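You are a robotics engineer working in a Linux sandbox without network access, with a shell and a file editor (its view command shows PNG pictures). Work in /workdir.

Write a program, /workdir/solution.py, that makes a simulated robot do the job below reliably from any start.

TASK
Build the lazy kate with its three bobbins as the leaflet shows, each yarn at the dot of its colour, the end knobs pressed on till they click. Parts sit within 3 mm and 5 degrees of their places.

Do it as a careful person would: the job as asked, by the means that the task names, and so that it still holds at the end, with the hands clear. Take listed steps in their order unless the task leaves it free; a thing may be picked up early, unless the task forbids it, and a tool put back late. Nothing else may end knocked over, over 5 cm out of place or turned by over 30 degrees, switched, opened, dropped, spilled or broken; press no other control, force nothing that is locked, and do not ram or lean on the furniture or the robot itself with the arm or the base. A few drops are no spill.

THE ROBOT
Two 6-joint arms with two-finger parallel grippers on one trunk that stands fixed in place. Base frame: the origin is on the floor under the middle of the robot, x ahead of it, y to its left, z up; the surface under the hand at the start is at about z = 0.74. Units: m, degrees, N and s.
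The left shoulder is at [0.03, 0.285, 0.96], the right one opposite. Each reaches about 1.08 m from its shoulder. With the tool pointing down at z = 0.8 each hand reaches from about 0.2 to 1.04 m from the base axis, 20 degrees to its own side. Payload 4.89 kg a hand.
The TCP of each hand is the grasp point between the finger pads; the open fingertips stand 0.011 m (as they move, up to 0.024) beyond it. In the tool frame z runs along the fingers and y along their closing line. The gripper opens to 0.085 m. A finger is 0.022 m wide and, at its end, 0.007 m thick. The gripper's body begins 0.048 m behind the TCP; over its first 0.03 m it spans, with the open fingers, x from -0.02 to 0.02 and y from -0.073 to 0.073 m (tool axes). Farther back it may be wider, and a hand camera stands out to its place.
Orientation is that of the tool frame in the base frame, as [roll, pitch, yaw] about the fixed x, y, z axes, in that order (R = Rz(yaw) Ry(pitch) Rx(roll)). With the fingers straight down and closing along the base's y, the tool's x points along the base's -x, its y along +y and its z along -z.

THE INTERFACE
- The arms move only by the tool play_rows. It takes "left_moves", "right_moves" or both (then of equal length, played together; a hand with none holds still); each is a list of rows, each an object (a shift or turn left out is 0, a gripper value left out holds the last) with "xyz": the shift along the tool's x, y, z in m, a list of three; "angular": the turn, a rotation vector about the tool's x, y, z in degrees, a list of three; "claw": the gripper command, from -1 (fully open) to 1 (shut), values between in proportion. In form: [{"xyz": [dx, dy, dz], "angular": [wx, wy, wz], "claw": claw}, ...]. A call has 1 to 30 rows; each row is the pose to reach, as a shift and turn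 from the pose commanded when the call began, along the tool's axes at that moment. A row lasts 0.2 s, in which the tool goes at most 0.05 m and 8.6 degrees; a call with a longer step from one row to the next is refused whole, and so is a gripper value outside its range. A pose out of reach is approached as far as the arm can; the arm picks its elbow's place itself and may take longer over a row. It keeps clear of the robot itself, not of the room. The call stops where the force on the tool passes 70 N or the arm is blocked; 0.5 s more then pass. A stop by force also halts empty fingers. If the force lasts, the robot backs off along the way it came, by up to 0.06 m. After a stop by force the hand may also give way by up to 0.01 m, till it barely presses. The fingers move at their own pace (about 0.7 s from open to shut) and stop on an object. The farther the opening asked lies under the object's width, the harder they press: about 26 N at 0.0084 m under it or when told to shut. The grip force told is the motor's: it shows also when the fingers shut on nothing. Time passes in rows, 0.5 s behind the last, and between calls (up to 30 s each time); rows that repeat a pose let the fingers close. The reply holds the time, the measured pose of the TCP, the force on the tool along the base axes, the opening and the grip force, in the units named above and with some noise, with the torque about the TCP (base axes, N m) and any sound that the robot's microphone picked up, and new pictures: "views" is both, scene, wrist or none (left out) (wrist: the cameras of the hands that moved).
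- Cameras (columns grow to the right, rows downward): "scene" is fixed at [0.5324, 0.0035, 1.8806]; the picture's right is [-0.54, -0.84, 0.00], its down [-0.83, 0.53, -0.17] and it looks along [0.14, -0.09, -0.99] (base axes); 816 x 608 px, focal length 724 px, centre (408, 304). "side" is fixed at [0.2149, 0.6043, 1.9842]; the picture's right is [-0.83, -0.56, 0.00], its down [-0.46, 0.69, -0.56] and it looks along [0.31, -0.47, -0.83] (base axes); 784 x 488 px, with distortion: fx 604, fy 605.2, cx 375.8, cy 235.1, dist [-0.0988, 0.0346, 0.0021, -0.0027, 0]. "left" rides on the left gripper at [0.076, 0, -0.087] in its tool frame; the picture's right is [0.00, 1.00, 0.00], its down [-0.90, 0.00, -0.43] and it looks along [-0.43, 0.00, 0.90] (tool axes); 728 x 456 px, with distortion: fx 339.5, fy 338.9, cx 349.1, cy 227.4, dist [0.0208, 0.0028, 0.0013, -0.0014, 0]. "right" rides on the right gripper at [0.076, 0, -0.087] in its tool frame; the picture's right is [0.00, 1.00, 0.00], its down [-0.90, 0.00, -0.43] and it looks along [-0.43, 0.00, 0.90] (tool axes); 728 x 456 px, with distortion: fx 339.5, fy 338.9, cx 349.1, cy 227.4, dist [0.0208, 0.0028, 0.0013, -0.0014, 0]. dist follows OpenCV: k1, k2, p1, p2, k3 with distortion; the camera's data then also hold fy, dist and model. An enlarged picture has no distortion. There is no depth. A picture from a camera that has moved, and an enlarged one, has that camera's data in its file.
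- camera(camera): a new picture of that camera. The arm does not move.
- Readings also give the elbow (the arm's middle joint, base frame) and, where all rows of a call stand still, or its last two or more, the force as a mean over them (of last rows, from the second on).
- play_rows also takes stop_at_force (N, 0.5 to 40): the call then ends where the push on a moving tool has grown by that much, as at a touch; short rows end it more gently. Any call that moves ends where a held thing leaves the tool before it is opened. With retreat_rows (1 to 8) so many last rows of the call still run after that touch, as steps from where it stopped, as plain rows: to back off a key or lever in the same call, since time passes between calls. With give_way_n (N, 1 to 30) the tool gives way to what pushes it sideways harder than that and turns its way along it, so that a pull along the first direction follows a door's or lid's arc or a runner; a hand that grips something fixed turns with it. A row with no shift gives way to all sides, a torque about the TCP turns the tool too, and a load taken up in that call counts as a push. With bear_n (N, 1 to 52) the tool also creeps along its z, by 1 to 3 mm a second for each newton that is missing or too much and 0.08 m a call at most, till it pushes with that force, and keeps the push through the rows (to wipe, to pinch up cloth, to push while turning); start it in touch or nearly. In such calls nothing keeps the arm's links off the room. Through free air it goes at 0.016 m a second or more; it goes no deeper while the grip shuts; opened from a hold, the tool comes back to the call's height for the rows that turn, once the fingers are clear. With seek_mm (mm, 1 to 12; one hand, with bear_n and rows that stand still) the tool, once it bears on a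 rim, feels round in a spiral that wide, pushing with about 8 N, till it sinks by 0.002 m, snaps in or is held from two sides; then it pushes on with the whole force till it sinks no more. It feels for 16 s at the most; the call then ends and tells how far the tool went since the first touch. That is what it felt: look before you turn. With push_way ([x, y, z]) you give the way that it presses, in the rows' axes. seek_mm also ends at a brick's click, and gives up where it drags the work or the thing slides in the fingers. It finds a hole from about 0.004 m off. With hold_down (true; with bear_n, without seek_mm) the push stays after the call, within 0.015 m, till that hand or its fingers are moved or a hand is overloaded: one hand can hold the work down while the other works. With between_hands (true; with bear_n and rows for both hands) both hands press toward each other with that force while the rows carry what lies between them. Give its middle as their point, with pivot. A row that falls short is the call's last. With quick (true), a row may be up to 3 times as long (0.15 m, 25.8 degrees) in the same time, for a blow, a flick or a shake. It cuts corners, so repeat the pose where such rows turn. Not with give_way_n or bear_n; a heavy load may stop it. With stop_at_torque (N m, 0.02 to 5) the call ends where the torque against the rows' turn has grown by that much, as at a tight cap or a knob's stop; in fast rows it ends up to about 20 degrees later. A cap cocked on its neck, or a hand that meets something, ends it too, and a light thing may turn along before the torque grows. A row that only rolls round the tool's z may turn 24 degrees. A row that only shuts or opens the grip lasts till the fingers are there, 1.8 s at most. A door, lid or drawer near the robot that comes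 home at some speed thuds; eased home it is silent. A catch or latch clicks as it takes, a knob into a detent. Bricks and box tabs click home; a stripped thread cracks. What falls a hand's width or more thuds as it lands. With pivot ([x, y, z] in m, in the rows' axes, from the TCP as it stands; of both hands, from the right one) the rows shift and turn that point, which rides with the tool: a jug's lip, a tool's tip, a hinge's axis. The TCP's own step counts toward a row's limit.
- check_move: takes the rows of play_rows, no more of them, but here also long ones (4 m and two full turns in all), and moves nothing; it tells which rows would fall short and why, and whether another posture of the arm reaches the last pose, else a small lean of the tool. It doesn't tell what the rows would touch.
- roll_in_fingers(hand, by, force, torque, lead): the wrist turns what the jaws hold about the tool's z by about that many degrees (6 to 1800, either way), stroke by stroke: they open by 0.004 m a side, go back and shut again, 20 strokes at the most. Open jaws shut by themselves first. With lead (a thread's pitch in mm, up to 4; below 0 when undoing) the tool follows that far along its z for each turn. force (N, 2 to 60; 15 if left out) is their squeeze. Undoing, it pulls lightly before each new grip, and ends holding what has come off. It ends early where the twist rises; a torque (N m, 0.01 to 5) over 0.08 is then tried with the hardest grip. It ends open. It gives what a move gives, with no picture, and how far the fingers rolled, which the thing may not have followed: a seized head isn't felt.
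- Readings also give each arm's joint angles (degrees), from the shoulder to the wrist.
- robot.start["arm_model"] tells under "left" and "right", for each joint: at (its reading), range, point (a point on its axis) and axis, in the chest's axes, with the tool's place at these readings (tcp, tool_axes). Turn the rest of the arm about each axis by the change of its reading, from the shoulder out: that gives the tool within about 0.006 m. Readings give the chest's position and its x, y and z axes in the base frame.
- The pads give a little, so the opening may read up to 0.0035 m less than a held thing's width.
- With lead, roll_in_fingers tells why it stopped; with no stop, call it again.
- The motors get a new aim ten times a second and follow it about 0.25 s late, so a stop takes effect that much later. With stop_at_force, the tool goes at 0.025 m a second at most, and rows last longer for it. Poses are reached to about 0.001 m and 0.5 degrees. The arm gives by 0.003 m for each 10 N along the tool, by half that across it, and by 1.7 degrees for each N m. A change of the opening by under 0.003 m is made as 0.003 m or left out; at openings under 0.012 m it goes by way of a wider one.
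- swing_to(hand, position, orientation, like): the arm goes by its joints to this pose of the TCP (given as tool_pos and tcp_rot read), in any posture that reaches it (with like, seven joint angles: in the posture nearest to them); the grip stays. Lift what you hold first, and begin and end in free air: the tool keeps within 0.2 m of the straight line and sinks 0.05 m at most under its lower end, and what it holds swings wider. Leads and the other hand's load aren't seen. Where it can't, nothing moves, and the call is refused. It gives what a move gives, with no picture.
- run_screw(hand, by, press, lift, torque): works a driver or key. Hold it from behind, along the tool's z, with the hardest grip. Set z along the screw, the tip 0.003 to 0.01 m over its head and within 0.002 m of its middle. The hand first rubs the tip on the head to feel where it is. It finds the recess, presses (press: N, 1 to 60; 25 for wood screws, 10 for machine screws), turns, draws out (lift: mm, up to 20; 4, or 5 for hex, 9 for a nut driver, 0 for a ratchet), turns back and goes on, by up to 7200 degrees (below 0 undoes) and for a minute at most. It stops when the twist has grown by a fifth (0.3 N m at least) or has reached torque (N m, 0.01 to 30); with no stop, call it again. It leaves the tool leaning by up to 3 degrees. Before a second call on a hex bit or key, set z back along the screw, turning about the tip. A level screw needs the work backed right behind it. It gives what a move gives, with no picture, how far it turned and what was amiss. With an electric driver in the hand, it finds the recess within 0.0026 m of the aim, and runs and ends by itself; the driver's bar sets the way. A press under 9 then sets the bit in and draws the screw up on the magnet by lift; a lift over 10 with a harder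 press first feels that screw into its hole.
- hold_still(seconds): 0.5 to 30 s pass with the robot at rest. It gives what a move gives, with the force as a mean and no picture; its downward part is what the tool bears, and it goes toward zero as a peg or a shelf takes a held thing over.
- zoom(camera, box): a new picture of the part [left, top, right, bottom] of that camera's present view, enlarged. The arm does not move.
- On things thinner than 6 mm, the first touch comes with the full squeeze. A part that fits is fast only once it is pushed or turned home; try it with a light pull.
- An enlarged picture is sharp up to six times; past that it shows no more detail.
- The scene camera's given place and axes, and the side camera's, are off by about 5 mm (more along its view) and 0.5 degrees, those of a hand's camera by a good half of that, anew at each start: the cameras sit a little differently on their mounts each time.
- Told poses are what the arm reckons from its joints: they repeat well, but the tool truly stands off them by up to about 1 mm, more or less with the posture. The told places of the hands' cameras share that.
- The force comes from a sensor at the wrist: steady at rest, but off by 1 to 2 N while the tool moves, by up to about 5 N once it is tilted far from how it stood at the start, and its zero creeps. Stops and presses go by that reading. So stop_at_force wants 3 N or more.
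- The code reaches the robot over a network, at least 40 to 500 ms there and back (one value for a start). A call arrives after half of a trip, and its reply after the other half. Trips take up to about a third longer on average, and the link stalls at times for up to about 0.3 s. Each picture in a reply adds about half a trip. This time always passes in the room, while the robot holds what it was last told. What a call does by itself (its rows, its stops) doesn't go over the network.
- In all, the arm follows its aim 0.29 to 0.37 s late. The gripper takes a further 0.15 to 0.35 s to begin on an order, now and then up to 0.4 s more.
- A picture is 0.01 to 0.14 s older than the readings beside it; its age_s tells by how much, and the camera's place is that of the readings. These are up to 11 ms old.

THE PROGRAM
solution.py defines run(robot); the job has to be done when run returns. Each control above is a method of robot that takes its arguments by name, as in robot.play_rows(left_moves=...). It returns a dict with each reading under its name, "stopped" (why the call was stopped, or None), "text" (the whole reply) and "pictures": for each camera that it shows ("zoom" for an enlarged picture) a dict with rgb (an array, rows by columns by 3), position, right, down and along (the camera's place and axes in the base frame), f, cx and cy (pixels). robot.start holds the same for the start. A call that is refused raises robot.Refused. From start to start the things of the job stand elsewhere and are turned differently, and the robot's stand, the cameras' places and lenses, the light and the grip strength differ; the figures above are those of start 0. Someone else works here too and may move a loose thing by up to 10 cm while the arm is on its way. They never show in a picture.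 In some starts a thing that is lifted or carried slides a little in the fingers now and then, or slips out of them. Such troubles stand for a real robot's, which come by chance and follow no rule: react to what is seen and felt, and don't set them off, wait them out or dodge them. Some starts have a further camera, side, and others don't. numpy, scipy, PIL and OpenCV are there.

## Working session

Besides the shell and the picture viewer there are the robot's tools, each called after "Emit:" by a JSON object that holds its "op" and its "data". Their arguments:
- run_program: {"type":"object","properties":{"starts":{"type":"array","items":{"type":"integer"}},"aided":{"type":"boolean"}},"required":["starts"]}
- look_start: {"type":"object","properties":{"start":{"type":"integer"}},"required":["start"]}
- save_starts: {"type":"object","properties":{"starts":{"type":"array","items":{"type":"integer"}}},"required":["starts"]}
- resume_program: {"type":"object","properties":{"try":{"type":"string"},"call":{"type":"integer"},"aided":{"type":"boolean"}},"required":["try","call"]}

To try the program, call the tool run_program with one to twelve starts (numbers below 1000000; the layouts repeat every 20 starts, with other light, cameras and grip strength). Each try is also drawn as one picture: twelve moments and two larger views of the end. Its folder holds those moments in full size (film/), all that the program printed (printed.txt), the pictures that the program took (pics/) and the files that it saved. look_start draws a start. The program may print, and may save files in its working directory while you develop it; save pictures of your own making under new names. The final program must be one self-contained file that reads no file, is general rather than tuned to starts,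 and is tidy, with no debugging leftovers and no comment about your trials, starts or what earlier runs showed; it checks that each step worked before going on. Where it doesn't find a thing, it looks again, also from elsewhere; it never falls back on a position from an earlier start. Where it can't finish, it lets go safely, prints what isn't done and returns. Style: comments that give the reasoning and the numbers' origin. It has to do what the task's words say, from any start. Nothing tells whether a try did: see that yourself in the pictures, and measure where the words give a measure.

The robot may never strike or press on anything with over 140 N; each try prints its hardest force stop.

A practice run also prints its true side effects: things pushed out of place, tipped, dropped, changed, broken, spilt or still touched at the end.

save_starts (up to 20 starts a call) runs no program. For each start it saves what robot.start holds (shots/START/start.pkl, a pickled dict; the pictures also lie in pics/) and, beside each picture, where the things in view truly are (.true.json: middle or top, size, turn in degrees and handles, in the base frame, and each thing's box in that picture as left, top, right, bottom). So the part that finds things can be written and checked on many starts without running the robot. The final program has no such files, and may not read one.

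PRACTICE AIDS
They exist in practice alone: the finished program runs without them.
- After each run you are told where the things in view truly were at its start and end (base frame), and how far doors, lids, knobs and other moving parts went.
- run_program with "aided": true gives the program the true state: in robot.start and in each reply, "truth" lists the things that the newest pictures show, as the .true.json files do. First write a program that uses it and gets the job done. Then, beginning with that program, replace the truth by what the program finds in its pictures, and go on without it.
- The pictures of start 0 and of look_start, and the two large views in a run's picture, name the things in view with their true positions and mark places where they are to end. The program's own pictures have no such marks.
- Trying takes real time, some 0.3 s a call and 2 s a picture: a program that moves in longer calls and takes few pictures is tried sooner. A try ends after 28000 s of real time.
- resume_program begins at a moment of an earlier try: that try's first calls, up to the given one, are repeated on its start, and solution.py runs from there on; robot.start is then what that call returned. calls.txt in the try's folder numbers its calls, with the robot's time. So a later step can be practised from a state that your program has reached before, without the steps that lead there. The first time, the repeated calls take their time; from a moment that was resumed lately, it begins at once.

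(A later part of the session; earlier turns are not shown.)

```bash
cd /workdir && cat src/a_head.py src/b_shapes.py src/c_view.py
```

```text
import copy
import functools
import itertools

import cv2
import numpy as np
from scipy.optimize import least_squares
from scipy.spatial.transform import Rotation

MM = 0.001
UP = np.array([0.0, 0.0, 1.0])


# ---------------------------------------------------------------- geometry

def unit(v):
    v = np.asarray(v, float)
    return v / np.maximum(np.linalg.norm(v, axis=-1, keepdims=True), 1e-12)


def turn(axis, degrees):
    return Rotation.from_rotvec(unit(axis) * np.radians(degrees)).as_matrix()


def angle_between(a, b):
    return float(np.degrees(np.arccos(np.clip(unit(a) @ unit(b), -1, 1))))


def heading(v):
    return float(np.degrees(np.arctan2(v[1], v[0])))


def half_turn(degrees):
    """The same line's heading between -90 and 90."""
    return (degrees + 90) % 180 - 90


def swing(a, b):
    """The smallest rotation that takes direction a to direction b."""
    axis = np.cross(a, b)
    if np.linalg.norm(axis) < 1e-9:
        axis = np.cross(a, [0.6, 0.8, 0.1])
    return turn(axis, angle_between(a, b))


class Pose:
    """A rigid placement: pose(points) maps the thing's own axes to the outer frame."""

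    def __init__(self, p=(0, 0, 0), R=None):
        self.p = np.array(p, float)
        self.R = np.eye(3) if R is None else np.array(R, float)

    def __call__(self, points):
        return np.asarray(points, float) @ self.R.T + self.p

    def __mul__(self, other):
        return Pose(self(other.p), self.R @ other.R)

    def inverse(self):
        return Pose(-self.p @ self.R, self.R.T)

    def shifted(self, by):
        return Pose(self.p + by, self.R)

    def raised(self, by):
        return self.shifted(UP * by)

    def nudged(self, six):
        """Shifted and turned (radians, about its own origin) along the outer axes."""
        return Pose(self.p + six[:3], Rotation.from_rotvec(six[3:]).as_matrix() @ self.R)

    def offset_to(self, other):
        """The six numbers that nudge this pose into the other."""
        return np.r_[other.p - self.p, Rotation.from_matrix(other.R @ self.R.T).as_rotvec()]

    @property
    def axis(self):
        return self.R[:, 2]


# ------------------------------------------------------------------ shapes
# A shape's origin is the middle of its top face and its z points up. All sizes
# are in mm, as measured in enlarged pictures of the parts.

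def circle(radius, z, centre=(0, 0), count=48):
    """Points, tangents and outward directions round a level circle."""
    a = np.linspace(0, 2 * np.pi, count, endpoint=False)
    out = np.stack([np.cos(a), np.sin(a), 0 * a], 1)
    return radius * out + [centre[0], centre[1], z], np.cross(UP, out), out


def segment(a, b, spacing=4 * MM):
    count = max(2, int(np.linalg.norm(b - a) / spacing))
    along = (np.arange(count)[:, None] + 0.5) / count
    return a + along * (b - a), np.tile(unit(b - a), (count, 1))


def joined(curves):
    return np.concatenate([c[0] for c in curves]), np.concatenate([c[1] for c in curves])


class Turned:
    """A round part, given by its (radius, height) profile from the top's middle outward and down."""

    def __init__(self, *profile, faint=(), smooth=(), sunk=()):
        self.sunk = sunk        # corners of the profile that the rim hides in a view from the side
        self.faint = faint      # corners that only a close look tells from their neighbours
        self.smooth = smooth    # rounded corners, which show only against what lies behind them
        self.profile = np.array(profile, float) * MM
        self.squash = np.ones(3)
        self.radius = self.profile[:, 0].max()
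        self.height = -self.profile[:, 1].min()
        self.width = 2 * self.radius
        self.half = np.array([self.radius, self.radius, self.height / 2])
        self.middle = -self.half[2] * UP
        self.hull = np.concatenate([circle(r, z, count=16)[0] for r, z in self.profile])

    def outline(self, eye, fine):
        """Points and tangents of the edges that show from eye (in the part's own axes)."""
        steps = np.diff(self.profile, axis=0)
        normals = unit(np.stack([-steps[:, 1], steps[:, 0]], 1))
        curves = []
        for i, (r, z) in enumerate(self.profile):
            end_on = unit(eye - z * UP)[2] * np.sign(z - self.middle[2]) > 0.35
            if r > 0 and (fine or i not in self.faint) and (end_on or i not in self.sunk):
                points, tangents, out = circle(r, z, count=int(np.clip(r / MM * 4, 16, 64)))
                facing = [np.sum((nr * out + nz * UP) * (eye - points), 1) > 0 for nr, nz in normals[max(i - 1, 0):i + 1]]
                shown = facing[0] ^ facing[-1] if i in self.smooth else facing[0] | facing[-1]
                curves.append((points[shown], tangents[shown]))
        for (r0, z0), (r1, z1), (nr, nz) in zip(self.profile, self.profile[1:], normals):
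            # A wall's silhouette is where the line of sight grazes it.
            if nr > 0.5 and z0 - z1 > 2 * MM:
                cosine = (r0 + (z0 - eye[2]) * nz / nr) / max(np.hypot(*eye[:2]), 1e-6)
                for side in (-1, 1) if abs(cosine) < 1 else ():
                    a = np.arctan2(eye[1], eye[0]) + side * np.arccos(cosine)
                    out = np.array([np.cos(a), np.sin(a), 0])
                    curves.append(segment(r0 * out + z0 * UP, r1 * out + z1 * UP, max(2 * MM, (z0 - z1) / 20)))
        return [part * self.squash for part in joined(curves)]

    def squashed(self, *by):
        other = copy.copy(self)
        other.squash = np.array(by, float)
        return other

    def distance(self, points):
        """Signed distance to the enclosing cylinder."""
        return outside([np.hypot(points[..., 0], points[..., 1]) - self.radius,
                        abs(points[..., 2] + self.height / 2) - self.height / 2])


class Board:
    """A box with circles (x, y, radius, z) marked on or bored into its top face."""

    def __init__(self, size, circles=(), middle_y=0, bevel=0):
        self.corner = (np.array(size, float) - bevel) * MM / 2      # an edge shows along the middle of its bevel
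        self.half = np.array(size, float) * MM / 2
        self.middle = np.array([0, middle_y * MM, -self.half[2]])
        self.circles = np.array(circles, float).reshape(-1, 4) * MM
        self.width, self.height = 2 * self.half[1:]
        self.hull = self.middle + self.half * list(itertools.product((-1, 1), repeat=3))

    def outline(self, eye, fine):
        curves = []
        if eye[2] > 0:
            curves += [circle(r, z, (x, y), 24) for x, y, r, z in self.circles]
        for i, j in ((0, 1), (0, 2), (1, 2)):
            for si, sj in itertools.product((-1, 1), repeat=2):
                if max(si * (eye - self.middle)[i] - self.half[i], sj * (eye - self.middle)[j] - self.half[j]) > 0:
                    at, along = np.zeros(3), np.zeros(3)
                    at[[i, j]] = si * self.corner[i], sj * self.corner[j]
                    along[3 - i - j] = self.corner[3 - i - j]
                    curves.append(segment(self.middle + at - along, self.middle + at + along, 8 * MM))
        return joined(curves)

    def distance(self, points):
        return outside(np.moveaxis(abs(points - self.middle) - self.half, -1, 0))


def outside(gaps):
    gaps = np.asarray(gaps)
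    return np.linalg.norm(np.maximum(gaps, 0), axis=0) + np.minimum(gaps.max(axis=0), 0)


def two_ended(height, *profile, **corners):
    """A round part that is the same either way up, from the upper half of its profile."""
    last = 2 * len(profile) - 1
    return Turned(*profile, *[(r, -height - z) for r, z in reversed(profile)],
                  **{kind: which + tuple(last - i for i in which) for kind, which in corners.items()})


def ring(radius, height):
    """A disc with 0.8 mm chamfers, whose 8.6 mm bore has a 1 mm lead-in."""
    return two_ended(height, (4.3, -1), (5.3, 0), (radius - 0.8, 0), (radius, -0.8), faint=(1, 2), sunk=(0,))


def rod_top(length):
    """So much (m) of a rod from its thin end down."""
    shaft = [(3, -25), (4, -25.5), (4, -length / MM)] if length > 26 * MM else [(3, -length / MM)]
    return Turned((0, 0), (1.8, 0), (3, -3), *shaft)


PLACES = np.array([[-95, 0, 0], [0, 0, 0], [95, 0, 0]]) * MM     # the base's holes, 6 mm off its centre line
DOTS = PLACES + [0, -42.1 * MM, 0]
SOCKETS = np.array([[-35, 75, 0], [20, 75, 0], [75, 75, 0]]) * MM    # where the thick tray holds the rods
HOLE_DEPTH = 21 * MM
SOCKET_DEPTH = 22 * MM

BASE = Board((290, 100, 32), [c for x in (-95, 0, 95) for c in ((x, 0, 4.15, -1), (x, -42.1, 9, 0.1))], -6, 0.8)
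BAR = Board((240, 26, 12), [(x, 0, 3.3, 0) for x in (-95, 0, 95)], bevel=0.8)
THICK_TRAY = Board((270, 220, 28), bevel=0.8)
THIN_TRAY = Board((260, 260, 12), bevel=0.8)
LEAFLET = Board((420, 300, 4))
LEAFLET_LEAN = 60
ROD = Turned((0, 0), (1.8, 0), (3, -3), (3, -25), (4, -25.5), (4, -151), (3, -152), (0, -152))
ROD_HEAD = Turned((0, 0), (1.8, 0), (3, -3), (3, -6), smooth=(2, 3))
WASHER = ring(15, 9)
WHORL = ring(28, 14)
FLANGE = ring(28, 10)
CORE = two_ended(70, (3.8, 0), (5.25, 0), (6.25, -2.4), (16.8, -1.5), (19, -0.8), (21.2, -3),
                 faint=(1,), smooth=(4, 5), sunk=(0, 1, 2, 3))
KNOB = Turned((0, 0), (9, -3), (11.5, -7.9), (11.5, -20), (9, -22), (0, -22), smooth=(2, 3, 4))

YARNS = ("red", "yellow", "blue")
SHAPES = {"rod": ROD, "washer": WASHER, "whorl": WHORL, "flange": FLANGE, "bar": BAR, "knob": KNOB,
          "base": BASE, "thick tray": THICK_TRAY, "thin tray": THIN_TRAY, "leaflet": LEAFLET,
          **{yarn + " core": CORE for yarn in YARNS}}


class Thing:
    def __init__(self, name, pose, score=1.0):
        self.name, self.pose, self.score = name, pose, score
        self.kind = name.split()[-1]
        self.shape = SHAPES[name]
        self.middle = pose(self.shape.middle)
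        self.hull = pose(self.shape.hull)
        self.lies = angle_between(pose.axis, UP) > 60

    def distance(self, points):
        return self.shape.distance(self.pose.inverse()(points))


# ------------------------------------------------------------------ seeing

class View:
    """A picture with its camera. mount corrects the told camera pose."""

    def __init__(self, picture, mount=Pose()):
        self.rgb = np.ascontiguousarray(picture["rgb"], np.float32)
        axes = np.array([picture["right"], picture["down"], picture["along"]], float).T
        self.told = Pose(picture["position"], Rotation.from_matrix(axes).as_matrix())
        self.camera = self.told * mount
        self.focal = np.array([picture["f"], picture.get("fy", picture["f"])], float)
        self.centre = np.array([picture["cx"], picture["cy"]], float) - 0.5     # told from the first pixel's corner
        self.dist = picture.get("dist")
        self.size = np.array(self.rgb.shape[1::-1])
        self.blockers = []      # (shape, pose) of what may hide the thing looked at
        self._blurred = {}

    def project(self, points, camera=None):
        camera = camera or self.camera
        q = (np.asarray(points, float) - camera.p) @ camera.R
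        depth = np.maximum(q[..., 2], 1e-3)
        x, y = np.clip(q[..., 0] / depth, -2, 2), np.clip(q[..., 1] / depth, -2, 2)
        if self.dist is not None:
            k1, k2, p1, p2, k3 = self.dist
            r = x * x + y * y
            gain = 1 + r * (k1 + r * (k2 + r * k3))
            x, y = x * gain + 2 * p1 * x * y + p2 * (r + 2 * x * x), y * gain + p1 * (r + 2 * y * y) + 2 * p2 * x * y
        return np.stack([x, y], -1) * self.focal + self.centre

    def contains(self, pixels, margin=3):
        return np.all((pixels >= margin) & (pixels <= self.size - 1 - margin), axis=-1)

    def pixel_size(self, point):
        return float((point - self.camera.p) @ self.camera.axis / self.focal[0])

    def at_height(self, point, z):
        """Where the line of sight through point (or each of several) meets the level z."""
        ray = point - self.camera.p
        return self.camera.p + ray * (z - self.camera.p[2]) / ray[..., 2:]

    def hidden(self, points):
        """Whether a blocker (taken as its enclosing box) lies between the camera and each point."""
        hidden = np.zeros(points.shape[:-1], bool)
        for shape, pose in self.blockers:
            back = pose.inverse()
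            eye = back(self.camera.p) - shape.middle
            rays = back(points) - shape.middle - eye + 1e-12
            a, b = (-shape.half - eye) / rays, (shape.half - eye) / rays
            enter, leave = np.minimum(a, b).max(-1), np.maximum(a, b).min(-1)
            hidden |= (enter < leave) & (enter < 1) & (leave > 0)
        return hidden

    def blurred(self, sigma):
        """The smoothed picture, lifted a little so that grain in the dark is no large relative change."""
        if sigma not in self._blurred:
            self._blurred[sigma] = cv2.GaussianBlur(self.rgb, (0, 0), sigma) + 25
        return self._blurred[sigma]

    @staticmethod
    def sample(image, pixels):
        flat = np.asarray(pixels, np.float32).reshape(-1, 2)
        padded = np.pad(flat, ((0, -len(flat) % 1024), (0, 0))).reshape(-1, 1024, 2)
        values = cv2.remap(image, padded, None, cv2.INTER_LINEAR, borderMode=cv2.BORDER_REPLICATE)
        return values.reshape(-1, *image.shape[2:])[:len(flat)].reshape(*pixels.shape[:-1], *image.shape[2:])

    def edges_of(self, shape, pose):
        """The shape's visible edge points (own axes), their pixels and their normals in the picture."""
        points, tangents = shape.outline(pose.inverse()(self.camera.p), self.pixel_size(pose.p) < FINE_PIXEL)
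        pixels = self.project(pose(points))
        along = unit(self.project(pose(points + tangents * 1e-4)) - pixels)
        keep = self.contains(pixels) & ~self.hidden(pose(points))
        return points[keep], pixels[keep], along[keep][:, ::-1] * [1, -1]

    def scores(self, shape, pose, shifts, sigma):
        """How well the picture's edges follow the outline (0 to 1), for each shift of the pose."""
        points, _, normals = self.edges_of(shape, pose)
        if len(points) < 8:
            return np.zeros(len(shifts))
        thin = slice(None, None, 1 + len(points) // 160)
        points, normals = points[thin], normals[thin]
        pixels = self.project(pose(points) + shifts[:, None])
        image = self.blurred(sigma)

        def step(way):
            return np.linalg.norm(np.log(self.sample(image, pixels + way * sigma) / self.sample(image, pixels - way * sigma)), axis=-1)

        across, along = step(normals), step(normals[:, ::-1] * [1, -1])
        # Texture and crossing edges change the picture along the outline too, and so earn nothing.
        return np.mean((across - along) / (across + along + EDGE_STEP) * self.contains(pixels), axis=1)

    def match(self, shape, pose, reach, sigma):
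        """For each outline point the nearest clear edge within reach pixels across it, with a weight."""
        points, pixels, normals = self.edges_of(shape, pose)
        if len(points) == 0:
            return points, pixels, normals, np.zeros(0)
        offsets = np.arange(-reach - 1.5, reach + 1.6, 0.5)
        line = pixels[:, None] + offsets[:, None] * normals[:, None]
        side = normals[:, None, ::-1] * [1, -1]
        profile = sum(self.sample(self.blurred(sigma), line + side * k * sigma) for k in (-1.5, 0, 1.5)) / 3
        profile /= profile.mean(axis=1, keepdims=True)      # an edge counts alike in light and shade
        slope = np.linalg.norm(profile[:, 4:] - profile[:, :-4], axis=-1) * sigma
        left, middle, right = slope[:, :-2], slope[:, 1:-1], slope[:, 2:]
        offsets = offsets[3:-3]
        clear = (middle >= left) & (middle > right)
        strength = clear * middle ** 2 / (middle ** 2 + EDGE_STEP ** 2)
        best = np.arange(len(points)), np.argmax(strength * np.exp(-(offsets / reach) ** 2), axis=1)
        fine = 0.25 * (left[best] - right[best]) / np.minimum(left[best] - 2 * middle[best] + right[best], -1e-9)
        return points, pixels + (offsets[best[1]] + np.clip(fine, -0.5, 0.5))[:, None] * normals, normals, strength[best]


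EDGE_STEP = 0.08        # a relative change of colour well above the grain: about 5 % in each channel
FINE_PIXEL = 0.22 * MM  # with pixels under this, both edges of a 0.8 mm chamfer show apart


def grid(span, step, axes=((1, 0, 0), (0, 1, 0))):
    """All shifts up to span (one for all, or one for each axis) along the axes."""
    ticks = [np.arange(-int(s / step), int(s / step) + 1) * step for s in np.broadcast_to(span, len(axes))]
    return np.stack(np.meshgrid(*ticks), -1).reshape(-1, len(axes)) @ np.array(axes, float)


def search(views, shape, poses, shifts, step):
    """The best of the poses under the best of the shifts, which lie step apart; and its score."""
    best = None
    for pose in poses:
        score = np.mean([view.scores(shape, pose, shifts, round(max(0.7, 0.6 * step / view.pixel_size(pose.p)), 1))
                         for view in views], axis=0)
        if best is None or score.max() > best[1]:
            best = pose.shifted(shifts[score.argmax()]), float(score.max())
    return best


def misfit(view, matches, pose, camera=None):
    points, pixels, normals, _ = matches
    return np.sum((view.project(pose(points), camera) - pixels) * normals, axis=1)


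def refine(views, shape, pose, doubt, reaches=(4, 3, 2, 1.5, 1.5), prior=None):
    """Fit the outline to the edges. doubt: how far (3 x m, 3 x degrees) the prior pose may be off.

    Returns the pose and the share of its outline that lies on edges."""
    prior = prior or pose
    doubt = np.array(doubt, float) * np.repeat([1, np.radians(1)], 3) + 1e-7
    share = 0.0
    for reach in reaches:
        matches = [view.match(shape, pose, reach, max(0.7, reach / 4)) for view in views]
        clear = np.concatenate([m[3] for m in matches])
        if len(clear) < 8:
            return pose, 0.0

        def errors(trial):
            return np.concatenate([misfit(view, m, trial) for view, m in zip(views, matches)])

        for _ in range(3):
            error = errors(pose)
            slopes = np.stack([(errors(pose.nudged(d * 1e-5)) - error) / 1e-5 for d in np.eye(6)], 1) * doubt
            # Neighbouring points err together, so each counts as if it were good to 2 pixels only.
            weight = clear / (1 + (3 * error / reach) ** 2) / 2 ** 2
            off = prior.offset_to(pose) / doubt
            pose = pose.nudged(-doubt * np.linalg.solve(slopes.T * weight @ slopes + np.eye(6), slopes.T @ (weight * error) + off))
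        pixel = np.concatenate([np.full(len(m[3]), view.pixel_size(pose.p)) for view, m in zip(views, matches)])
        share = float(np.mean(clear * (abs(errors(pose)) < np.maximum(1, 0.25 * MM / pixel))))
    return pose, share


def agreement(views, shape, pose):
    """The outline's score in the view that bears it out least, on a scale (0.25 mm) that is alike for all fits."""
    return float(min(view.scores(shape, pose, np.zeros((1, 3)), round(max(0.8, 0.25 * MM / view.pixel_size(pose.p)), 1))[0]
                     for view in views))


def fit(views, shape, poses, shifts, step, doubt):
    """Search, then refine. Returns the pose and its agreement with the pictures."""
    pose, _ = search(views, shape, poses, shifts, step)
    reach = max(3, 1.2 * step / min(view.pixel_size(pose.p) for view in views))
    pose, _ = refine(views, shape, pose, doubt, np.geomspace(reach, 1.5, 5).round(1))
    return pose, agreement(views, shape, pose)
```

```bash
cd /workdir && cat src/d_survey.py
```

```text
# --------------------------------------------------------------- surveying

# Tints are (log red/green, log blue/green, log brightness) less the table's own, which takes
# out each camera's colour cast and exposure. Mean and spread, as sampled from pictures.
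TINTS = {
    "table": ((0, 0, 0), (0.05, 0.07, 0.25)),
    "shadow": ((0.03, 0, -0.6), (0.06, 0.09, 0.25)),
    "teal": ((-0.33, 0.38, -0.05), (0.06, 0.07, 0.25)),
    "cherry": ((0.22, -0.11, -0.05), (0.07, 0.1, 0.25)),
    "walnut": ((0.14, 0.08, -0.38), (0.07, 0.09, 0.2)),
    "maple": ((-0.09, 0.08, 0.35), (0.05, 0.07, 0.15)),
    "black": ((-0.2, 0.33, -0.85), (0.12, 0.1, 0.25)),
    "white": ((-0.22, 0.34, 0.5), (0.07, 0.08, 0.2)),
    "red": ((1.05, 0.37, -0.65), (0.3, 0.15, 0.35)),
    "yellow": ((-0.03, -1.0, -0.2), (0.1, 0.3, 0.35)),
    "blue": ((-0.75, 1.05, -0.45), (0.18, 0.22, 0.35)),
}
COLOURS = {"base": "cherry", "bar": "cherry", "thick tray": "teal", "thin tray": "teal", "washer": "black",
           "whorl": "walnut", "flange": "maple", "knob": "white", "rod": "steel", **{yarn + " core": yarn for yarn in YARNS}}

TABLE_LEVEL = 0.74          # as the task tells; measured again on the base
CELL = 2.5 * MM
CELLS = np.stack(np.meshgrid(np.arange(0.36, 1.12, CELL), np.arange(-0.72, 0.7, CELL),
                             TABLE_LEVEL + 0.025, indexing="ij"), -1)[:, :, 0]      # all that the hands reach


def tint_of(rgb):
    log = np.log(rgb + 6)       # lifted, so that grain in the dark is no colour
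    return np.stack([log[..., 0] - log[..., 1], log[..., 2] - log[..., 1], log.mean(-1)], -1)


def grown(mask, cells):
    return cv2.dilate(mask.astype(np.uint8), cv2.getStructuringElement(cv2.MORPH_ELLIPSE, (2 * cells + 1,) * 2)) > 0


def stencil(mask):
    """Weights that give 1 for a patch of just this shape: colour inside counts for it, colour round it against."""
    rim = grown(mask, 4) & ~grown(mask, 1)
    return (mask / max(mask.sum(), 1) - 0.6 * rim / max(rim.sum(), 1)).astype(np.float32)


class Chart:
    """A picture redrawn as a plan of the table, with each cell's chance of having each colour."""

    def __init__(self, view):
        self.view = view
        self.pixels = view.project(CELLS)
        self.seen = view.contains(self.pixels) & ~view.hidden(CELLS)
        tints = tint_of(view.sample(cv2.GaussianBlur(view.rgb, (0, 0), 0.7), self.pixels))
        warm = tints[self.seen & (tints[..., 1] < -0.2)][::7]
        table = np.median(warm, axis=0) if len(warm) else np.zeros(3)
        for _ in range(8):      # the table's tint is the commonest of the warm ones
            weight = np.exp(-np.sum(((warm - table) / TINTS["table"][1]) ** 2, -1) / 2) + 1e-12
            table = weight @ warm / weight.sum() if len(warm) else table
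        odds = {name: (1 + np.sum(((tints - table - mean) / spread) ** 2, -1) / 6) ** -4.5
                for name, (mean, spread) in TINTS.items()}
        total = sum(odds.values()) + 1e-3       # with a little left for "none of these"
        self.chance = {name: (odd / total * self.seen).astype(np.float32) for name, odd in odds.items()}
        # A lying rod mirrors the ceiling. That makes a thin bluish-bright streak in the colour of what it lies on.
        blue = np.log(view.sample(view.blurred(0.7), self.pixels)[..., 2])
        ground = sum(self.chance[name] for name in ("table", "shadow", "teal", "cherry"))
        bright = cv2.morphologyEx(blue, cv2.MORPH_TOPHAT, np.ones((5, 5))) / 0.2
        gap = cv2.morphologyEx(ground, cv2.MORPH_BLACKHAT, np.ones((9, 9)), borderValue=0)
        self.chance["steel"] = np.clip(bright, 0, 1) * np.clip(gap, 0, 1)

    def cell_of(self, points):
        """The (row, column) behind or in front of which the camera sees each point."""
        return (self.view.at_height(points, CELLS[0, 0, 2]) - CELLS[0, 0])[..., :2] / CELL

    def cover(self, thing, corner, size):
        """Which cells of a window the thing covers in the picture."""
        hull = cv2.convexHull(((self.cell_of(thing.hull) - corner)[:, ::-1] * 16).astype(np.int32))
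        return cv2.fillPoly(np.zeros(size, np.uint8), [hull], 255, cv2.LINE_AA, shift=4) > 200

    def erase(self, thing, margin=2, colours=None):
        covered = grown(self.cover(thing, 0, self.seen.shape), margin)
        for colour in colours or self.chance:
            self.chance[colour][covered] = 0

    def overlay(self, thing, slack):
        """The thing shifted by up to slack cells so that it covers its colour best, scored by that."""
        cells = self.cell_of(thing.hull)
        corner = cells.min(0).astype(int) - 5
        size = cells.max(0).astype(int) + 6 - corner
        rows, columns = [np.clip(np.arange(c - slack, c + s + slack), 0, n - 1) for c, s, n in zip(corner, size, self.seen.shape)]
        fill = cv2.matchTemplate(self.chance[COLOURS[thing.name]][np.ix_(rows, columns)],
                                 stencil(self.cover(thing, corner, size)), cv2.TM_CCORR)
        shift = (np.array(np.unravel_index(fill.argmax(), fill.shape)) - slack) * CELL
        return Thing(thing.name, thing.pose.shifted([*shift, 0]), float(fill.max()))

    def peaks(self, name, count):
        """Up to count places (point, heading, score) where a patch has this thing's colour and footprint."""
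        shape = SHAPES[name]
        cells = int(np.linalg.norm(shape.half) / CELL) + 5
        ticks = np.arange(-cells, cells + 1) * CELL
        around = np.stack(np.meshgrid(ticks, ticks, 0, indexing="ij"), -1)[:, :, 0]
        headings = np.arange(0, 180, 3 if shape is ROD else 5 if isinstance(shape, Board) else 180)
        fills = []
        for yaw in headings:
            footprint = shape.distance(around @ (lying(yaw) if shape is ROD else turn(UP, yaw)) + shape.middle) < 0
            fills.append(cv2.filter2D(self.chance[COLOURS[name]], -1, stencil(footprint), borderType=cv2.BORDER_CONSTANT))
        fill, best = np.max(fills, axis=0), np.argmax(fills, axis=0)
        found = []
        while len(found) < count and fill.max() > 0.15:
            at = np.unravel_index(fill.argmax(), fill.shape)
            found.append((CELLS[at], headings[best[at]], float(fill[at])))
            fill[np.linalg.norm(CELLS - CELLS[at], axis=-1) < 0.9 * max(shape.width, shape.height)] = 0
        return found

    def leaflet(self, level):
        """The leaflet stands behind the work, on the near edge of the largest white patch."""
        white = (self.chance["white"] > 0.5) & (CELLS[..., 0] > 0.7)
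        count, labels, stats, _ = cv2.connectedComponentsWithStats(
            cv2.morphologyEx(white.astype(np.uint8), cv2.MORPH_CLOSE, np.ones((3, 3))))
        if count < 2 or stats[1:, cv2.CC_STAT_AREA].max() * CELL ** 2 < 0.004:
            return None
        patch = CELLS[labels == 1 + stats[1:, cv2.CC_STAT_AREA].argmax()]
        hull = cv2.approxPolyDP(cv2.convexHull(patch[:, :2].astype(np.float32)), 5 * MM, True)[:, 0]
        near = np.argmin(np.roll(hull, -1, axis=0)[:, 1] - hull[:, 1])      # the hull runs anticlockwise
        left, right = [self.view.at_height(np.r_[hull[i % len(hull)], patch[0, 2]], level) for i in (near, near + 1)]
        R = turn(UP, heading(right - left)) @ turn([1, 0, 0], LEAFLET_LEAN)
        return Thing("leaflet", Pose((left + right) / 2 + R[:, 1] * LEAFLET.half[1], R))


def resting(shape, R, point, floor):
    """The pose of orientation R that has the shape's middle over point and its lowest part on floor."""
    if isinstance(shape, Board):
        drop = abs(R[2]) @ shape.half
    else:
        drop = abs(R[2, 2]) * shape.half[2] + np.hypot(*R[2, :2]) * shape.radius
    return Pose(np.r_[point[:2], floor + drop] - R @ shape.middle, R)


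def lying(yaw):
    """On its side, with its top toward yaw."""
    return turn(UP, yaw) @ turn([0, 1, 0], 90)


class Table:
    """What is known to stand where."""

    def __init__(self):
        self.level = TABLE_LEVEL
        self.base = None
        self.leaflet = None
        self.trays = []
        self.loose = []
        self.visited = []       # the loose things that a hand has gone to
        self.built = {}         # (name, place): pose in the base's axes

    def kate(self):
        return [Thing("base", self.base)] + [Thing(name, self.base * pose) for (name, _), pose in self.built.items()]

    def things(self):
        return self.kate() + self.trays + self.loose + ([self.leaflet] if self.leaflet else [])

    def floors(self, point, doubt):
        """The levels on which a thing that is within doubt of point may rest."""
        levels, on_table = [], True
        for board in self.trays + ([Thing("base", self.base)] if self.base else []):
            gap = outside(abs(board.pose.inverse()(point) - board.shape.middle)[:2] - board.shape.half[:2])
            levels += [self.level + board.shape.height] * int(gap < doubt)
            on_table &= gap > -doubt
        return levels + [self.level] * int(on_table)

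    def missing(self, name):
        return (1 if name == "bar" or name.endswith("core") else 3) - sum(built == name for built, _ in self.built)

    def add(self, thing, place):
        self.built[thing.name, place] = self.base.inverse() * thing.pose
        self.loose = [other for other in self.loose if self.missing(other.name) and thing.distance(other.middle) > 0]

    def visit(self, name):
        """Take the likeliest such part off the list. Places where a hand has been before come last."""
        def rank(thing):
            return sum(old.name == name and old.distance(thing.middle) < 5 * MM for old in self.visited), -thing.score

        thing = min([thing for thing in self.loose if thing.name == name], key=rank, default=None)
        if thing:
            self.loose.remove(thing)
            self.visited.append(thing)
        return thing

    def find(self, chart, name, count):
        """The best count patches of this thing's colour whose edges fit its shape too."""
        view, shape, found = chart.view, SHAPES[name], []
        for point, yaw, _ in chart.peaks(name, count + 2):
            if isinstance(shape, Board):
                turns = [turn(UP, yaw + by + half) for by in (-3, -1.5, 0, 1.5, 3) for half in (0, 180)[:1 + (shape is BASE)]]
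            else:
                turns = [np.eye(3)] + [lying(yaw) for yaw in range(0, 180, 12) if shape is CORE]
            loose = shape not in (BASE, THICK_TRAY, THIN_TRAY)
            guesses = []
            for R, floor in itertools.product(turns, self.floors(point, 40 * MM) if loose else [self.level]):
                middle = view.at_height(point, resting(shape, R, point, floor)(shape.middle)[2])
                guess = chart.overlay(Thing(name, resting(shape, R, middle, floor)), 8)
                guess.score -= 0.2 * (loose and floor not in self.floors(guess.middle, 2 * MM))
                guesses.append(guess)
            fill = max(guess.score for guess in guesses)
            step = max(MM, view.pixel_size(point))
            pose, score = search([view], shape, [g.pose for g in guesses if g.score > fill - 0.06], grid(5 * MM, step), step)
            pose, _ = refine([view], shape, pose, [2 * MM, 2 * MM, 0, 0, 0, 4], (2, 1.5, 1.5))
            found.append(Thing(name, pose, score * fill))
        kept = []
        for thing in sorted(found, key=lambda thing: -thing.score):
            if thing.score > PLAUSIBLE and all(other.distance(thing.middle) > 0 for other in kept):
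                kept.append(thing)
        return kept[:count]

    def find_rods(self, chart):
        """Standing, polished rods have no colour of their own. The tray's sockets say where to look for them,
        and as the tray looks alike when turned half round, the edges seen there say on which side first."""
        view, shape, rods = chart.view, rod_top(ROD.height - SOCKET_DEPTH), []
        for tray, half in itertools.product([tray for tray in self.trays if tray.shape is THICK_TRAY], (0, 180)):
            poses = [Pose(socket + UP * shape.height) for socket in (tray.pose * Pose(R=turn(UP, half)))(SOCKETS)]
            step = view.pixel_size(poses[0].p) / 2
            scores = [search([view], shape, [pose], grid(3 * MM, step), step)[1] for pose in poses]
            rods += [Thing("rod", pose, (2 * score + max(scores)) / 3) for pose, score in zip(poses, scores)]
        for point, yaw, score in chart.peaks("rod", 2):
            floor = max(self.floors(point, 0), default=self.level)
            if score > 0.3:
                rods.append(Thing("rod", resting(ROD, lying(yaw), view.at_height(point, floor + ROD.radius), floor), score))
        return rods

    def find_base(self, chart):
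        """Take the chart's word for the base where that is unknown or no longer fits its known place."""
        step = chart.view.pixel_size(CELLS[150, 280])

        def score(pose):
            return search([chart.view], BASE, [pose], grid(4 * MM, step), step)[1]

        for found in self.find(chart, "base", 1):
            if self.base is None:
                self.base = found.pose
            elif np.linalg.norm(found.middle - self.base(BASE.middle)) > 8 * MM and score(found.pose) > score(self.base):
                R = found.pose.R @ turn(UP, 0 if found.pose.R[:, 0] @ self.base.R[:, 0] > 0 else 180)
                self.base = resting(BASE, R, found.middle, self.level)

    def free_spots(self, near):
        """Points between the trays and the base, where there is surely table, the nearest first."""
        corners = np.concatenate([thing.hull[:, :2] for thing in self.trays + self.kate()[:1]])
        outline = cv2.convexHull(corners.astype(np.float32))
        spots = [spot for spot in CELLS[::8, ::8].reshape(-1, 3) if cv2.pointPolygonTest(outline, tuple(spot[:2]), True) > 35 * MM]
        return sorted(spots, key=lambda spot: np.linalg.norm(spot[:2] - near))

    def survey(self, chart):
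        """Replace what is known by what the chart shows, as far as it sees."""
        def out_of_sight(thing):
            return not chart.view.contains(chart.view.project(thing.middle), 20) or chart.view.hidden(thing.middle)

        self.leaflet = self.leaflet or chart.leaflet(self.level)
        if self.leaflet:
            chart.erase(self.leaflet, 4)
        for name in ("thick tray", "thin tray"):
            if not any(tray.name == name and out_of_sight(tray) for tray in self.trays):
                self.trays = [tray for tray in self.trays if tray.name != name] + self.find(chart, name, 1)
        base, *built = self.kate()
        chart.erase(base, colours=["cherry"])
        for thing in built:
            chart.erase(thing)
        self.loose = [thing for thing in self.loose if out_of_sight(thing)]
        for name in ("washer", "whorl", "flange", "bar", "knob", *[yarn + " core" for yarn in YARNS]):
            if self.missing(name):
                self.loose += self.find(chart, name, self.missing(name))
        if self.missing("rod") and not any(thing.name == "rod" for thing in self.loose):
            self.loose += self.find_rods(chart)


PLAUSIBLE = 0.1
```

```bash
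cd /workdir && cat src/e_hand.py src/z_log.py x6.py build.py lk.py
```

```text
# ------------------------------------------------------------------ moving

FULL_OPEN = 85 * MM
CAMERA_AT = np.array([76, 0, -87]) * MM     # the hand camera in the tool frame
FAST = 45 * MM                              # a row's length in free air; 50 mm are allowed
STRETCH = 0.79                              # from the second joint to the fourth; 0.817 with a straight elbow (arm_model)


class Setback(Exception):
    """A step went otherwise than planned. The job then looks round and tries again."""


def pointing_down(yaw, lean=0):
    """At yaw 0 the fingers close along y and the camera is on the robot's side. A lean above 0 lifts that side."""
    return turn(UP, yaw) @ turn([0, 1, 0], lean) @ np.diag([-1.0, 1.0, -1.0])


def camera_on(point, R, distance, off):
    """The tool pose of orientation R whose camera sees point from distance, off degrees from the tool's z."""
    ray = np.array([-np.sin(np.radians(off)), 0, np.cos(np.radians(off))])
    return Pose(point - R @ (CAMERA_AT + distance * ray), R)


def tip_reach(opening):
    """How far the fingertips stand beyond the TCP: they ride on 57 mm links, 11 mm out when open, 24 when shut."""
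    return 0.024 - 0.057 + np.sqrt(0.057 ** 2 - (opening / 2 - 0.006) ** 2)


@functools.lru_cache(maxsize=None)
def gripper(millimetres):
    """The gripper at this opening, as boxes (the camera's first) and as points on them, in the tool frame.

    The spans (mm) are the task's figures, filled in from pictures of the hand."""
    gap, tip = millimetres / 2, tip_reach(millimetres * MM) / MM
    spans = [((62, 100), (-14, 14), (-118, -80)), ((-56, -31), (-18, 18), (-124, -80)),
             ((-42, 42), (-42, 42), (-300, -95)), ((-20, 20), (-73, 73), (-100, -48))]
    for side in (-1, 1):
        spans += [((-11, 11), (side * gap, side * (gap + 7.5)), (tip - 38, tip)),
                  ((-9, 9), (side * (gap + 7.5), side * (gap + 15)), (tip - 42, tip - 6)),
                  ((-18, 18), (side * gap, side * (gap + 38)), (tip - 65, tip - 41))]
    boxes, points = [], []
    for span in np.sort(spans):
        size = np.ptp(span, axis=1)
        boxes.append((Board(size), Pose(np.r_[span[:2].mean(axis=1), span[2, 1]] * MM)))
        lattice = np.array(list(itertools.product(*[np.linspace(*ends, min(8, 2 + int(s / 6))) for ends, s in zip(span, size)])))
        points.append(lattice[np.any(np.isclose(lattice[..., None], span), axis=(1, 2))] * MM)
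    return boxes, np.concatenate(points)


def clearance(tool, opening, things):
    """The least gap between the gripper and those things that reach up to it."""
    boxes, points = gripper(round(opening / MM))
    points = tool(points)
    things = [thing for thing in things if thing.hull[:, 2].max() > points[:, 2].min()]
    if not things:
        return 1.0
    hulls = tool.inverse()(np.concatenate([thing.hull for thing in things]))
    return min([thing.distance(points).min() for thing in things] + [box.distance(hulls - at.p).min() for box, at in boxes])


class Load(Thing):
    """A thing in the fingers, placed in the tool frame."""

    def __init__(self, name, pose):
        super().__init__(name, pose)
        self.foot = pose(-self.shape.height * UP)
        self.tilt = angle_between(pose.axis, -UP)

    @classmethod
    def taken(cls, thing, tool):
        """The flat pads centre the thing, and square it to their closing line."""
        pose = tool.inverse() * thing.pose
        axis = unit(pose.axis * [1, 0, 1])
        R = np.column_stack([np.cross([0, 1, 0], axis), [0, 1, 0], axis])
        return cls(thing.name, Pose(pose(thing.shape.middle) * [1, 0, 1] - R @ thing.shape.middle, R))

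    def upright(self, yaw):
        """The tool's orientation, about yaw, in which the load stands upright."""
        R = pointing_down(yaw)
        return swing(R @ self.pose.axis, UP) @ R

    def level(self, yaw):
        """The tool's orientation, about yaw, in which the load lies level."""
        R = pointing_down(yaw)
        return swing(R @ self.pose.axis, R @ self.pose.axis * [1, 1, 0]) @ R

    def over(self, point, yaw):
        """The tool's pose in which the load stands upright with its lower end at point."""
        R = self.upright(yaw)
        return Pose(point - R @ self.foot, R)


class Hand:
    def __init__(self, robot, side):
        self.robot, self.side = robot, side
        self.outward = 1 if side == "left" else -1
        self.shoulder = np.array([0.06, 0.42 * self.outward, 0.96])     # where the first two joints' axes cross
        self.clicks = 0
        self.read(robot.start)
        self.aim = self.pose        # the commanded pose, from which rows are reckoned
        self.lens = View(robot.start["pictures"][side])
        self.eye = self.pose.inverse() * self.lens.told
        self.mount = Pose()
        self.load = None

    def read(self, reply):
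        self.reply = reply
        self.pose = Pose(reply[self.side + "_tool_pos"],
                         Rotation.from_euler("xyz", reply[self.side + "_tcp_rot"], degrees=True).as_matrix())
        self.opening = reply[self.side + "_width"]
        self.clicks += sum(line.startswith("heard") and ("snap" in line or "click" in line) for line in reply["text"].splitlines())

    def rows_to(self, targets, step):
        """Poses that lead from the aim through the targets, 8 degrees and a step (one, or one a target) apart at most."""
        poses, last = [], self.aim
        for target, step in zip(targets, np.broadcast_to(step, len(targets))):
            six = last.offset_to(target)
            count = int(np.ceil(max(np.linalg.norm(six[:3]) / step, np.degrees(np.linalg.norm(six[3:])) / 8, 1e-6)))
            poses += [last.nudged(six * k / count) for k in range(1, count + 1)]
            last = target
        return poses

    def row(self, pose):
        relative = self.aim.inverse() * pose
        return {"xyz": relative.p.tolist(), "angular": Rotation.from_matrix(relative.R).as_rotvec(degrees=True).tolist()}

    def move(self, *targets, step=FAST, opening=None, **feel):
        """Go through the targets, and come to rest. With options to feel its way by, the move may end early."""
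        poses = self.rows_to(targets, step)
        poses += poses[-1:] * (not feel)
        for first in range(0, len(poses), 30):
            part = poses[first:first + 30]
            rows = [self.row(pose) for pose in part]
            if opening is not None:
                rows[0]["claw"] = float(np.clip(1 - 2 * opening / FULL_OPEN, -1, 1))
            self.read(self.robot.play_rows(**{self.side + "_moves": rows}, **feel))
            self.aim = part[-1]
            if self.reply["stopped"]:
                break
        # The arm's own aim shifts unseen where it stops or falls short, so ours is drawn toward the readings.
        error = self.aim.offset_to(self.pose)
        astray = self.reply["stopped"] or np.linalg.norm(error[:3]) > 8 * MM or np.linalg.norm(error[3:]) > np.radians(2)
        self.aim = self.pose if astray else self.aim.nudged(0.4 * error)
        if self.load and not self.grips(self.load.shape):
            lost, self.load = self.load, None
            raise Setback(f"the {lost.name} has left the fingers")
        if astray and not feel:
            raise Setback(f"the {self.side} arm did not arrive: {self.reply['stopped']}")

    def grips(self, shape):
        """Whether the opening fits the shape; pads and rubber give by a few millimetres."""
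        return -2.5 * MM < shape.width - self.opening < (10 * MM if shape is WASHER else 4 * MM)

    def burden(self):
        """At rest: the upward force on the tool, and the torque about the fingers' closing line."""
        self.read(self.robot.hold_still(seconds=0.6))
        return np.array([self.reply[self.side + "_force"][2], self.reply[self.side + "_wrist_torque"] @ self.pose.R[:, 1]])

    def line_up(self, target, point, within):
        """Steer out what joint friction leaves between a point of the tool and its place in target.

        The tool sinks 2 mm with each correction, so that no joint has to reverse for the way down."""
        for _ in range(4):
            error = (self.pose * Pose(point)).offset_to(target * Pose(point)) * [1, 1, 0, 1, 1, 1]
            if np.linalg.norm(error[:2]) < within and abs(error[5]) < within / 0.1:
                break
            self.move((self.aim * Pose(point)).nudged(0.7 * error).raised(-2 * MM) * Pose(-point))

    def overreach(self, pose):
        """By how much the arm would be stretched too far. The lengths are those of arm_model.

        The arm folds in an upright plane that passes 134 mm outside the wrist, and the 100 mm link
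        between its fourth joint and the wrist lies in that plane, square to the tool."""
        wrist = pose([0, 0, -0.242]) - self.shoulder
        ahead = np.sqrt(max(wrist[0] ** 2 + wrist[1] ** 2 - 0.134 ** 2, 1e-6))
        way = turn(UP, heading(wrist) + self.outward * np.degrees(np.arctan2(0.134, ahead)))[:, 0]
        link = 0.1 * unit([-pose.axis[2], pose.axis @ way])
        return max(0, ahead - link[0] - np.sqrt(max(STRETCH ** 2 - (wrist[2] - link[1]) ** 2, 0)))

    def within_reach(self, pose):
        """The pose, drawn in level toward the shoulder as far as need be."""
        return pose.shifted(unit((self.shoulder - pose([0, 0, -0.242])) * [1, 1, 0]) * self.overreach(pose))

    def reaches(self, pose):
        return self.overreach(pose) < 30 * MM and "fall short" not in self.robot.check_move(**{self.side + "_moves": [self.row(pose)]})["text"]

    def carried(self):
        return Thing(self.load.name, self.pose * self.load.pose)

    def look(self, points=None, margin=0, at_load=False):
        """A picture: the whole view, or the part round these points, at most six times enlarged."""
        if points is None:
            picture = self.robot.camera(camera=self.side)["pictures"][self.side]
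        else:
            camera = self.pose * self.eye * self.mount
            ways = np.vstack([camera.R.T[:2], -camera.R.T[:2]])
            pixels = self.lens.project(np.reshape(points, (-1, 1, 3)) + margin * ways, camera).reshape(-1, 2)
            pixels = np.clip(pixels, 0, self.lens.size)
            half = self.lens.size * np.clip(np.max(np.ptp(pixels, axis=0) / self.lens.size), 1 / 6, 0.98) / 2
            middle = np.clip((pixels.min(0) + pixels.max(0)) / 2, half, self.lens.size - half)
            picture = self.robot.zoom(camera=self.side, box=np.r_[middle - half, middle + half].tolist())["pictures"]["zoom"]
        view = View(picture, self.mount)
        view.blockers = [(box, self.pose * at) for box, at in gripper(round(self.opening / MM))[0][4 if at_load else 1:]]
        if self.load and not at_load:
            view.blockers.append((self.load.shape, self.carried().pose))
        return view
import sys,time,traceback
np.set_printoptions(precision=4,suppress=True,linewidth=200)
_F=open('log.txt','w')
def LOG(*a): print(*a,file=_F,flush=True)
_move=Hand.move
def move(h,*t,**o):
    try: return _move(h,*t,**o)
    finally:
        r=h.reply;extra=[l for l in r['text'].split('\n') if not l.startswith(('left','right','chest','time'))]
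        LOG('  ',h.side[0],r['time'],sys._getframe(1).f_code.co_name,np.round(t[-1].p,4),'e',np.round((h.pose.p-t[-1].p)*1000,1),np.degrees(t[-1].offset_to(h.pose)[3:]).round(1),'F',r[h.side+'_force'],'w',h.opening,{k:v for k,v in o.items() if k!='step'} or '',[e[:160] for e in extra] or '')
Hand.move=move
_fit=fit
def fit(views,shape,poses,shifts,step,doubt):
    t0=time.process_time();poses=list(poses);p,s=_fit(views,shape,poses,shifts,step,doubt);g=poses[len(poses)//2]
    if sys._getframe(1).f_code.co_name!='fitted' or sys._getframe(1).f_locals['odds']>0.88: LOG('    fit',sys._getframe(1).f_code.co_name,f'{s:.2f}',p.p,'d',((p.p-g.p)*1000).round(1),'lean',np.degrees(p.axis[:2]).round(1),f'n{len(poses)} {time.process_time()-t0:.1f}s')
    return p,s
def _wrap(name,after=None):
    f=getattr(Job,name)
    def g(self,*a):
        if not after: LOG('==',name,[x for x in a if isinstance(x,(str,int))])
        try: r=f(self,*a)
        except Setback as e: LOG('!!',name,e);raise
        if after: LOG('   ',name,after(self,r,*a))
        return r
    setattr(Job,name,g)
def _things(s,*a): return ' | '.join(f"{t.name} {t.middle.round(3)} {t.score:.2f}{' L' if t.lies else ''}" for t in s.table.things())
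for n in('add','press','put_down','hand_over'):_wrap(n)
_wrap('prepare',lambda s,r:(s.yarns,s.table.level,_things(s)));_wrap('look_round',lambda s,r,a:_things(s))
_wrap('calibrate',lambda s,r,h:(h.mount.p*1000,Rotation.from_matrix(h.mount.R).as_rotvec(degrees=True),s.table.base.p,heading(s.table.base.R[:,0])))
_wrap('options',lambda s,r,h,t,p:f'{h.side} yaw {heading(-r[0][2].R[:,0]):.0f} lean {angle_between(r[0][2].axis,-UP):.0f} rating {r[0][0]:.1f} gap {r[0][1]*1000:.1f}')
_wrap('gauge',lambda s,r,h:f'{(h.load.pose.p*1000).round(1)} {np.degrees(h.load.pose.axis[:2]).round(1)} yaw {heading(h.load.pose.R[:,0]):.1f}')
_wrap('gauge_rod',lambda s,r,h:f'{(h.load.pose.p*1000).round(1)}')
_wrap('pick',lambda s,h,n,p:f'{(h.load.pose.p*1000).round(1)} {np.degrees(h.load.pose.axis[:2]).round(1)}')
_wrap('lower',lambda s,r,h,e,d,*a:f'depth {(e.p[2]-h.pose.p[2])*1000:.1f} of {d*1000:.1f} off {((e(h.load.foot)-h.pose(h.load.foot))[:2]*1000).round(1)}')
import pickle
_LOOKS=[]
_look=Hand.look
class _Spy:
    def __init__(s,r):
        s._r=r;s.truth=None;s.n=0
        if 'left' not in r.start.get('pictures',{}) or 'right' not in r.start['pictures']:
            P={k:r.camera(camera=k)['pictures'][k] for k in('left','right')};s.start={**r.hold_still(seconds=0.5),'pictures':P}
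    def __getattr__(s,k):
        v=getattr(s._r,k)
        if k in('start','Refused') or not callable(v): return v
        def f(**a):
            s.n+=1;r=v(**a)
            if k in('zoom','camera'): s.truth=r.get('truth');s.pic={q:w for q,w in list(r['pictures'].values())[0].items() if q!='rgb'}
            return r
        return f
def look(h,*a,**k):
    v=_look(h,*a,**k);who=sys._getframe(1).f_code.co_name
    _LOOKS.append(dict(who=who,n=h.robot.n,side=h.side,pose=(h.pose.p,h.pose.R),opening=h.opening,mount=(h.mount.p,h.mount.R),pic=h.robot.pic,truth=h.robot.truth,load=h.load and (h.load.name,h.load.pose.p,h.load.pose.R)))
    LOG('    look',who,'call',h.robot.n)
    T=h.robot.truth
    if T and who.startswith('gauge'):
        T=T['things'] if isinstance(T,dict) else T;m=h.carried().middle
        for t in T:
            if np.linalg.norm(np.array(t['centre'])-m)<0.04: LOG('    TRUTH',t['name'],'d',((np.array(t['centre'])-m)@h.pose.R*1000).round(1),'tilt',t.get('tilt'))
    return v
Hand.look=look
_run=run
def run(robot):
    try: _run(_Spy(robot))
    except Exception: LOG(traceback.format_exc());raise
    finally: pickle.dump(_LOOKS,open('looks.pkl','wb'))
ATTEMPTS=4

_burden=Hand.burden
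def burden(h):
    r=_burden(h);LOG('    burden',r);return r
Hand.burden=burden
_wrap('locate',lambda s,r,*a:f'{r.name} {r.middle} axis {r.pose.axis.round(2)}')
def build(self):
    self.persist(self.prepare)
    for kind in ('rod','bar','knob'):
        for name,place in self.parts(kind):
            self.persist(self.add,name,place)
    self.yarns=[]
Job.build=build
ATTEMPTS=6
import glob,sys
skip=sys.argv[1:] 
src=''.join(open(f).read() for f in sorted(glob.glob('/workdir/src/[a-y]_*.py')))
open('/workdir/sol.py','w').write(src)
if len(sys.argv)>1: open('/workdir/solution.py','w').write(src+''.join('\n\n'+open(f).read() for f in sys.argv[1:] if f!='final'))
from sol import *
from dv import loadpic,draw
from mont import mont
import pickle,re,glob,json,sys,time
np.set_printoptions(precision=2,suppress=True,linewidth=200)
def looks(pat,who=None):
    for run in sorted(glob.glob('/workdir/runs/'+pat)):
        L=pickle.load(open(run+'/looks.pkl','rb'))
        fs=[(f,json.load(open(f))) for f in sorted(glob.glob(run+'/pics/*.json')) if not f.endswith('true.json')]
        for l in L:
            if who and l['who'] not in who: continue
            p=l['pic'];f=next((f for f,d in fs if np.allclose(d['position'],p['position'],atol=6e-5) and abs(d['cx']-p['cx'])<0.06 and abs(d['f']-p['f'])<0.06),None)
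            if f is None: continue
            l['file']=f.replace('.json','.png');l['run']=run[-3:];l['T']=Pose(*l['pose']);T=l['truth'] or [];l['truth']=T['things'] if isinstance(T,dict) else T
            l['L']=l['load'] and Load(l['load'][0],Pose(*l['load'][1:]))
            yield l
def view(l,first=1):
    v=View(loadpic(l['file']),Pose(*l['mount']));v.blockers=[(b,l['T']*at) for b,at in gripper(round(l['opening']/MM))[0][first:]]
    if l['L'] and l['who']!='gauge': v.blockers.append((l['L'].shape,l['T']*l['L'].pose))
    return v
def near(l,p,r=0.04):
    c=[t for t in l['truth'] if np.linalg.norm(np.array(t['centre'])-p)<r]
    return min(c,key=lambda t:np.linalg.norm(np.array(t['centre'])-p)) if c else None
```

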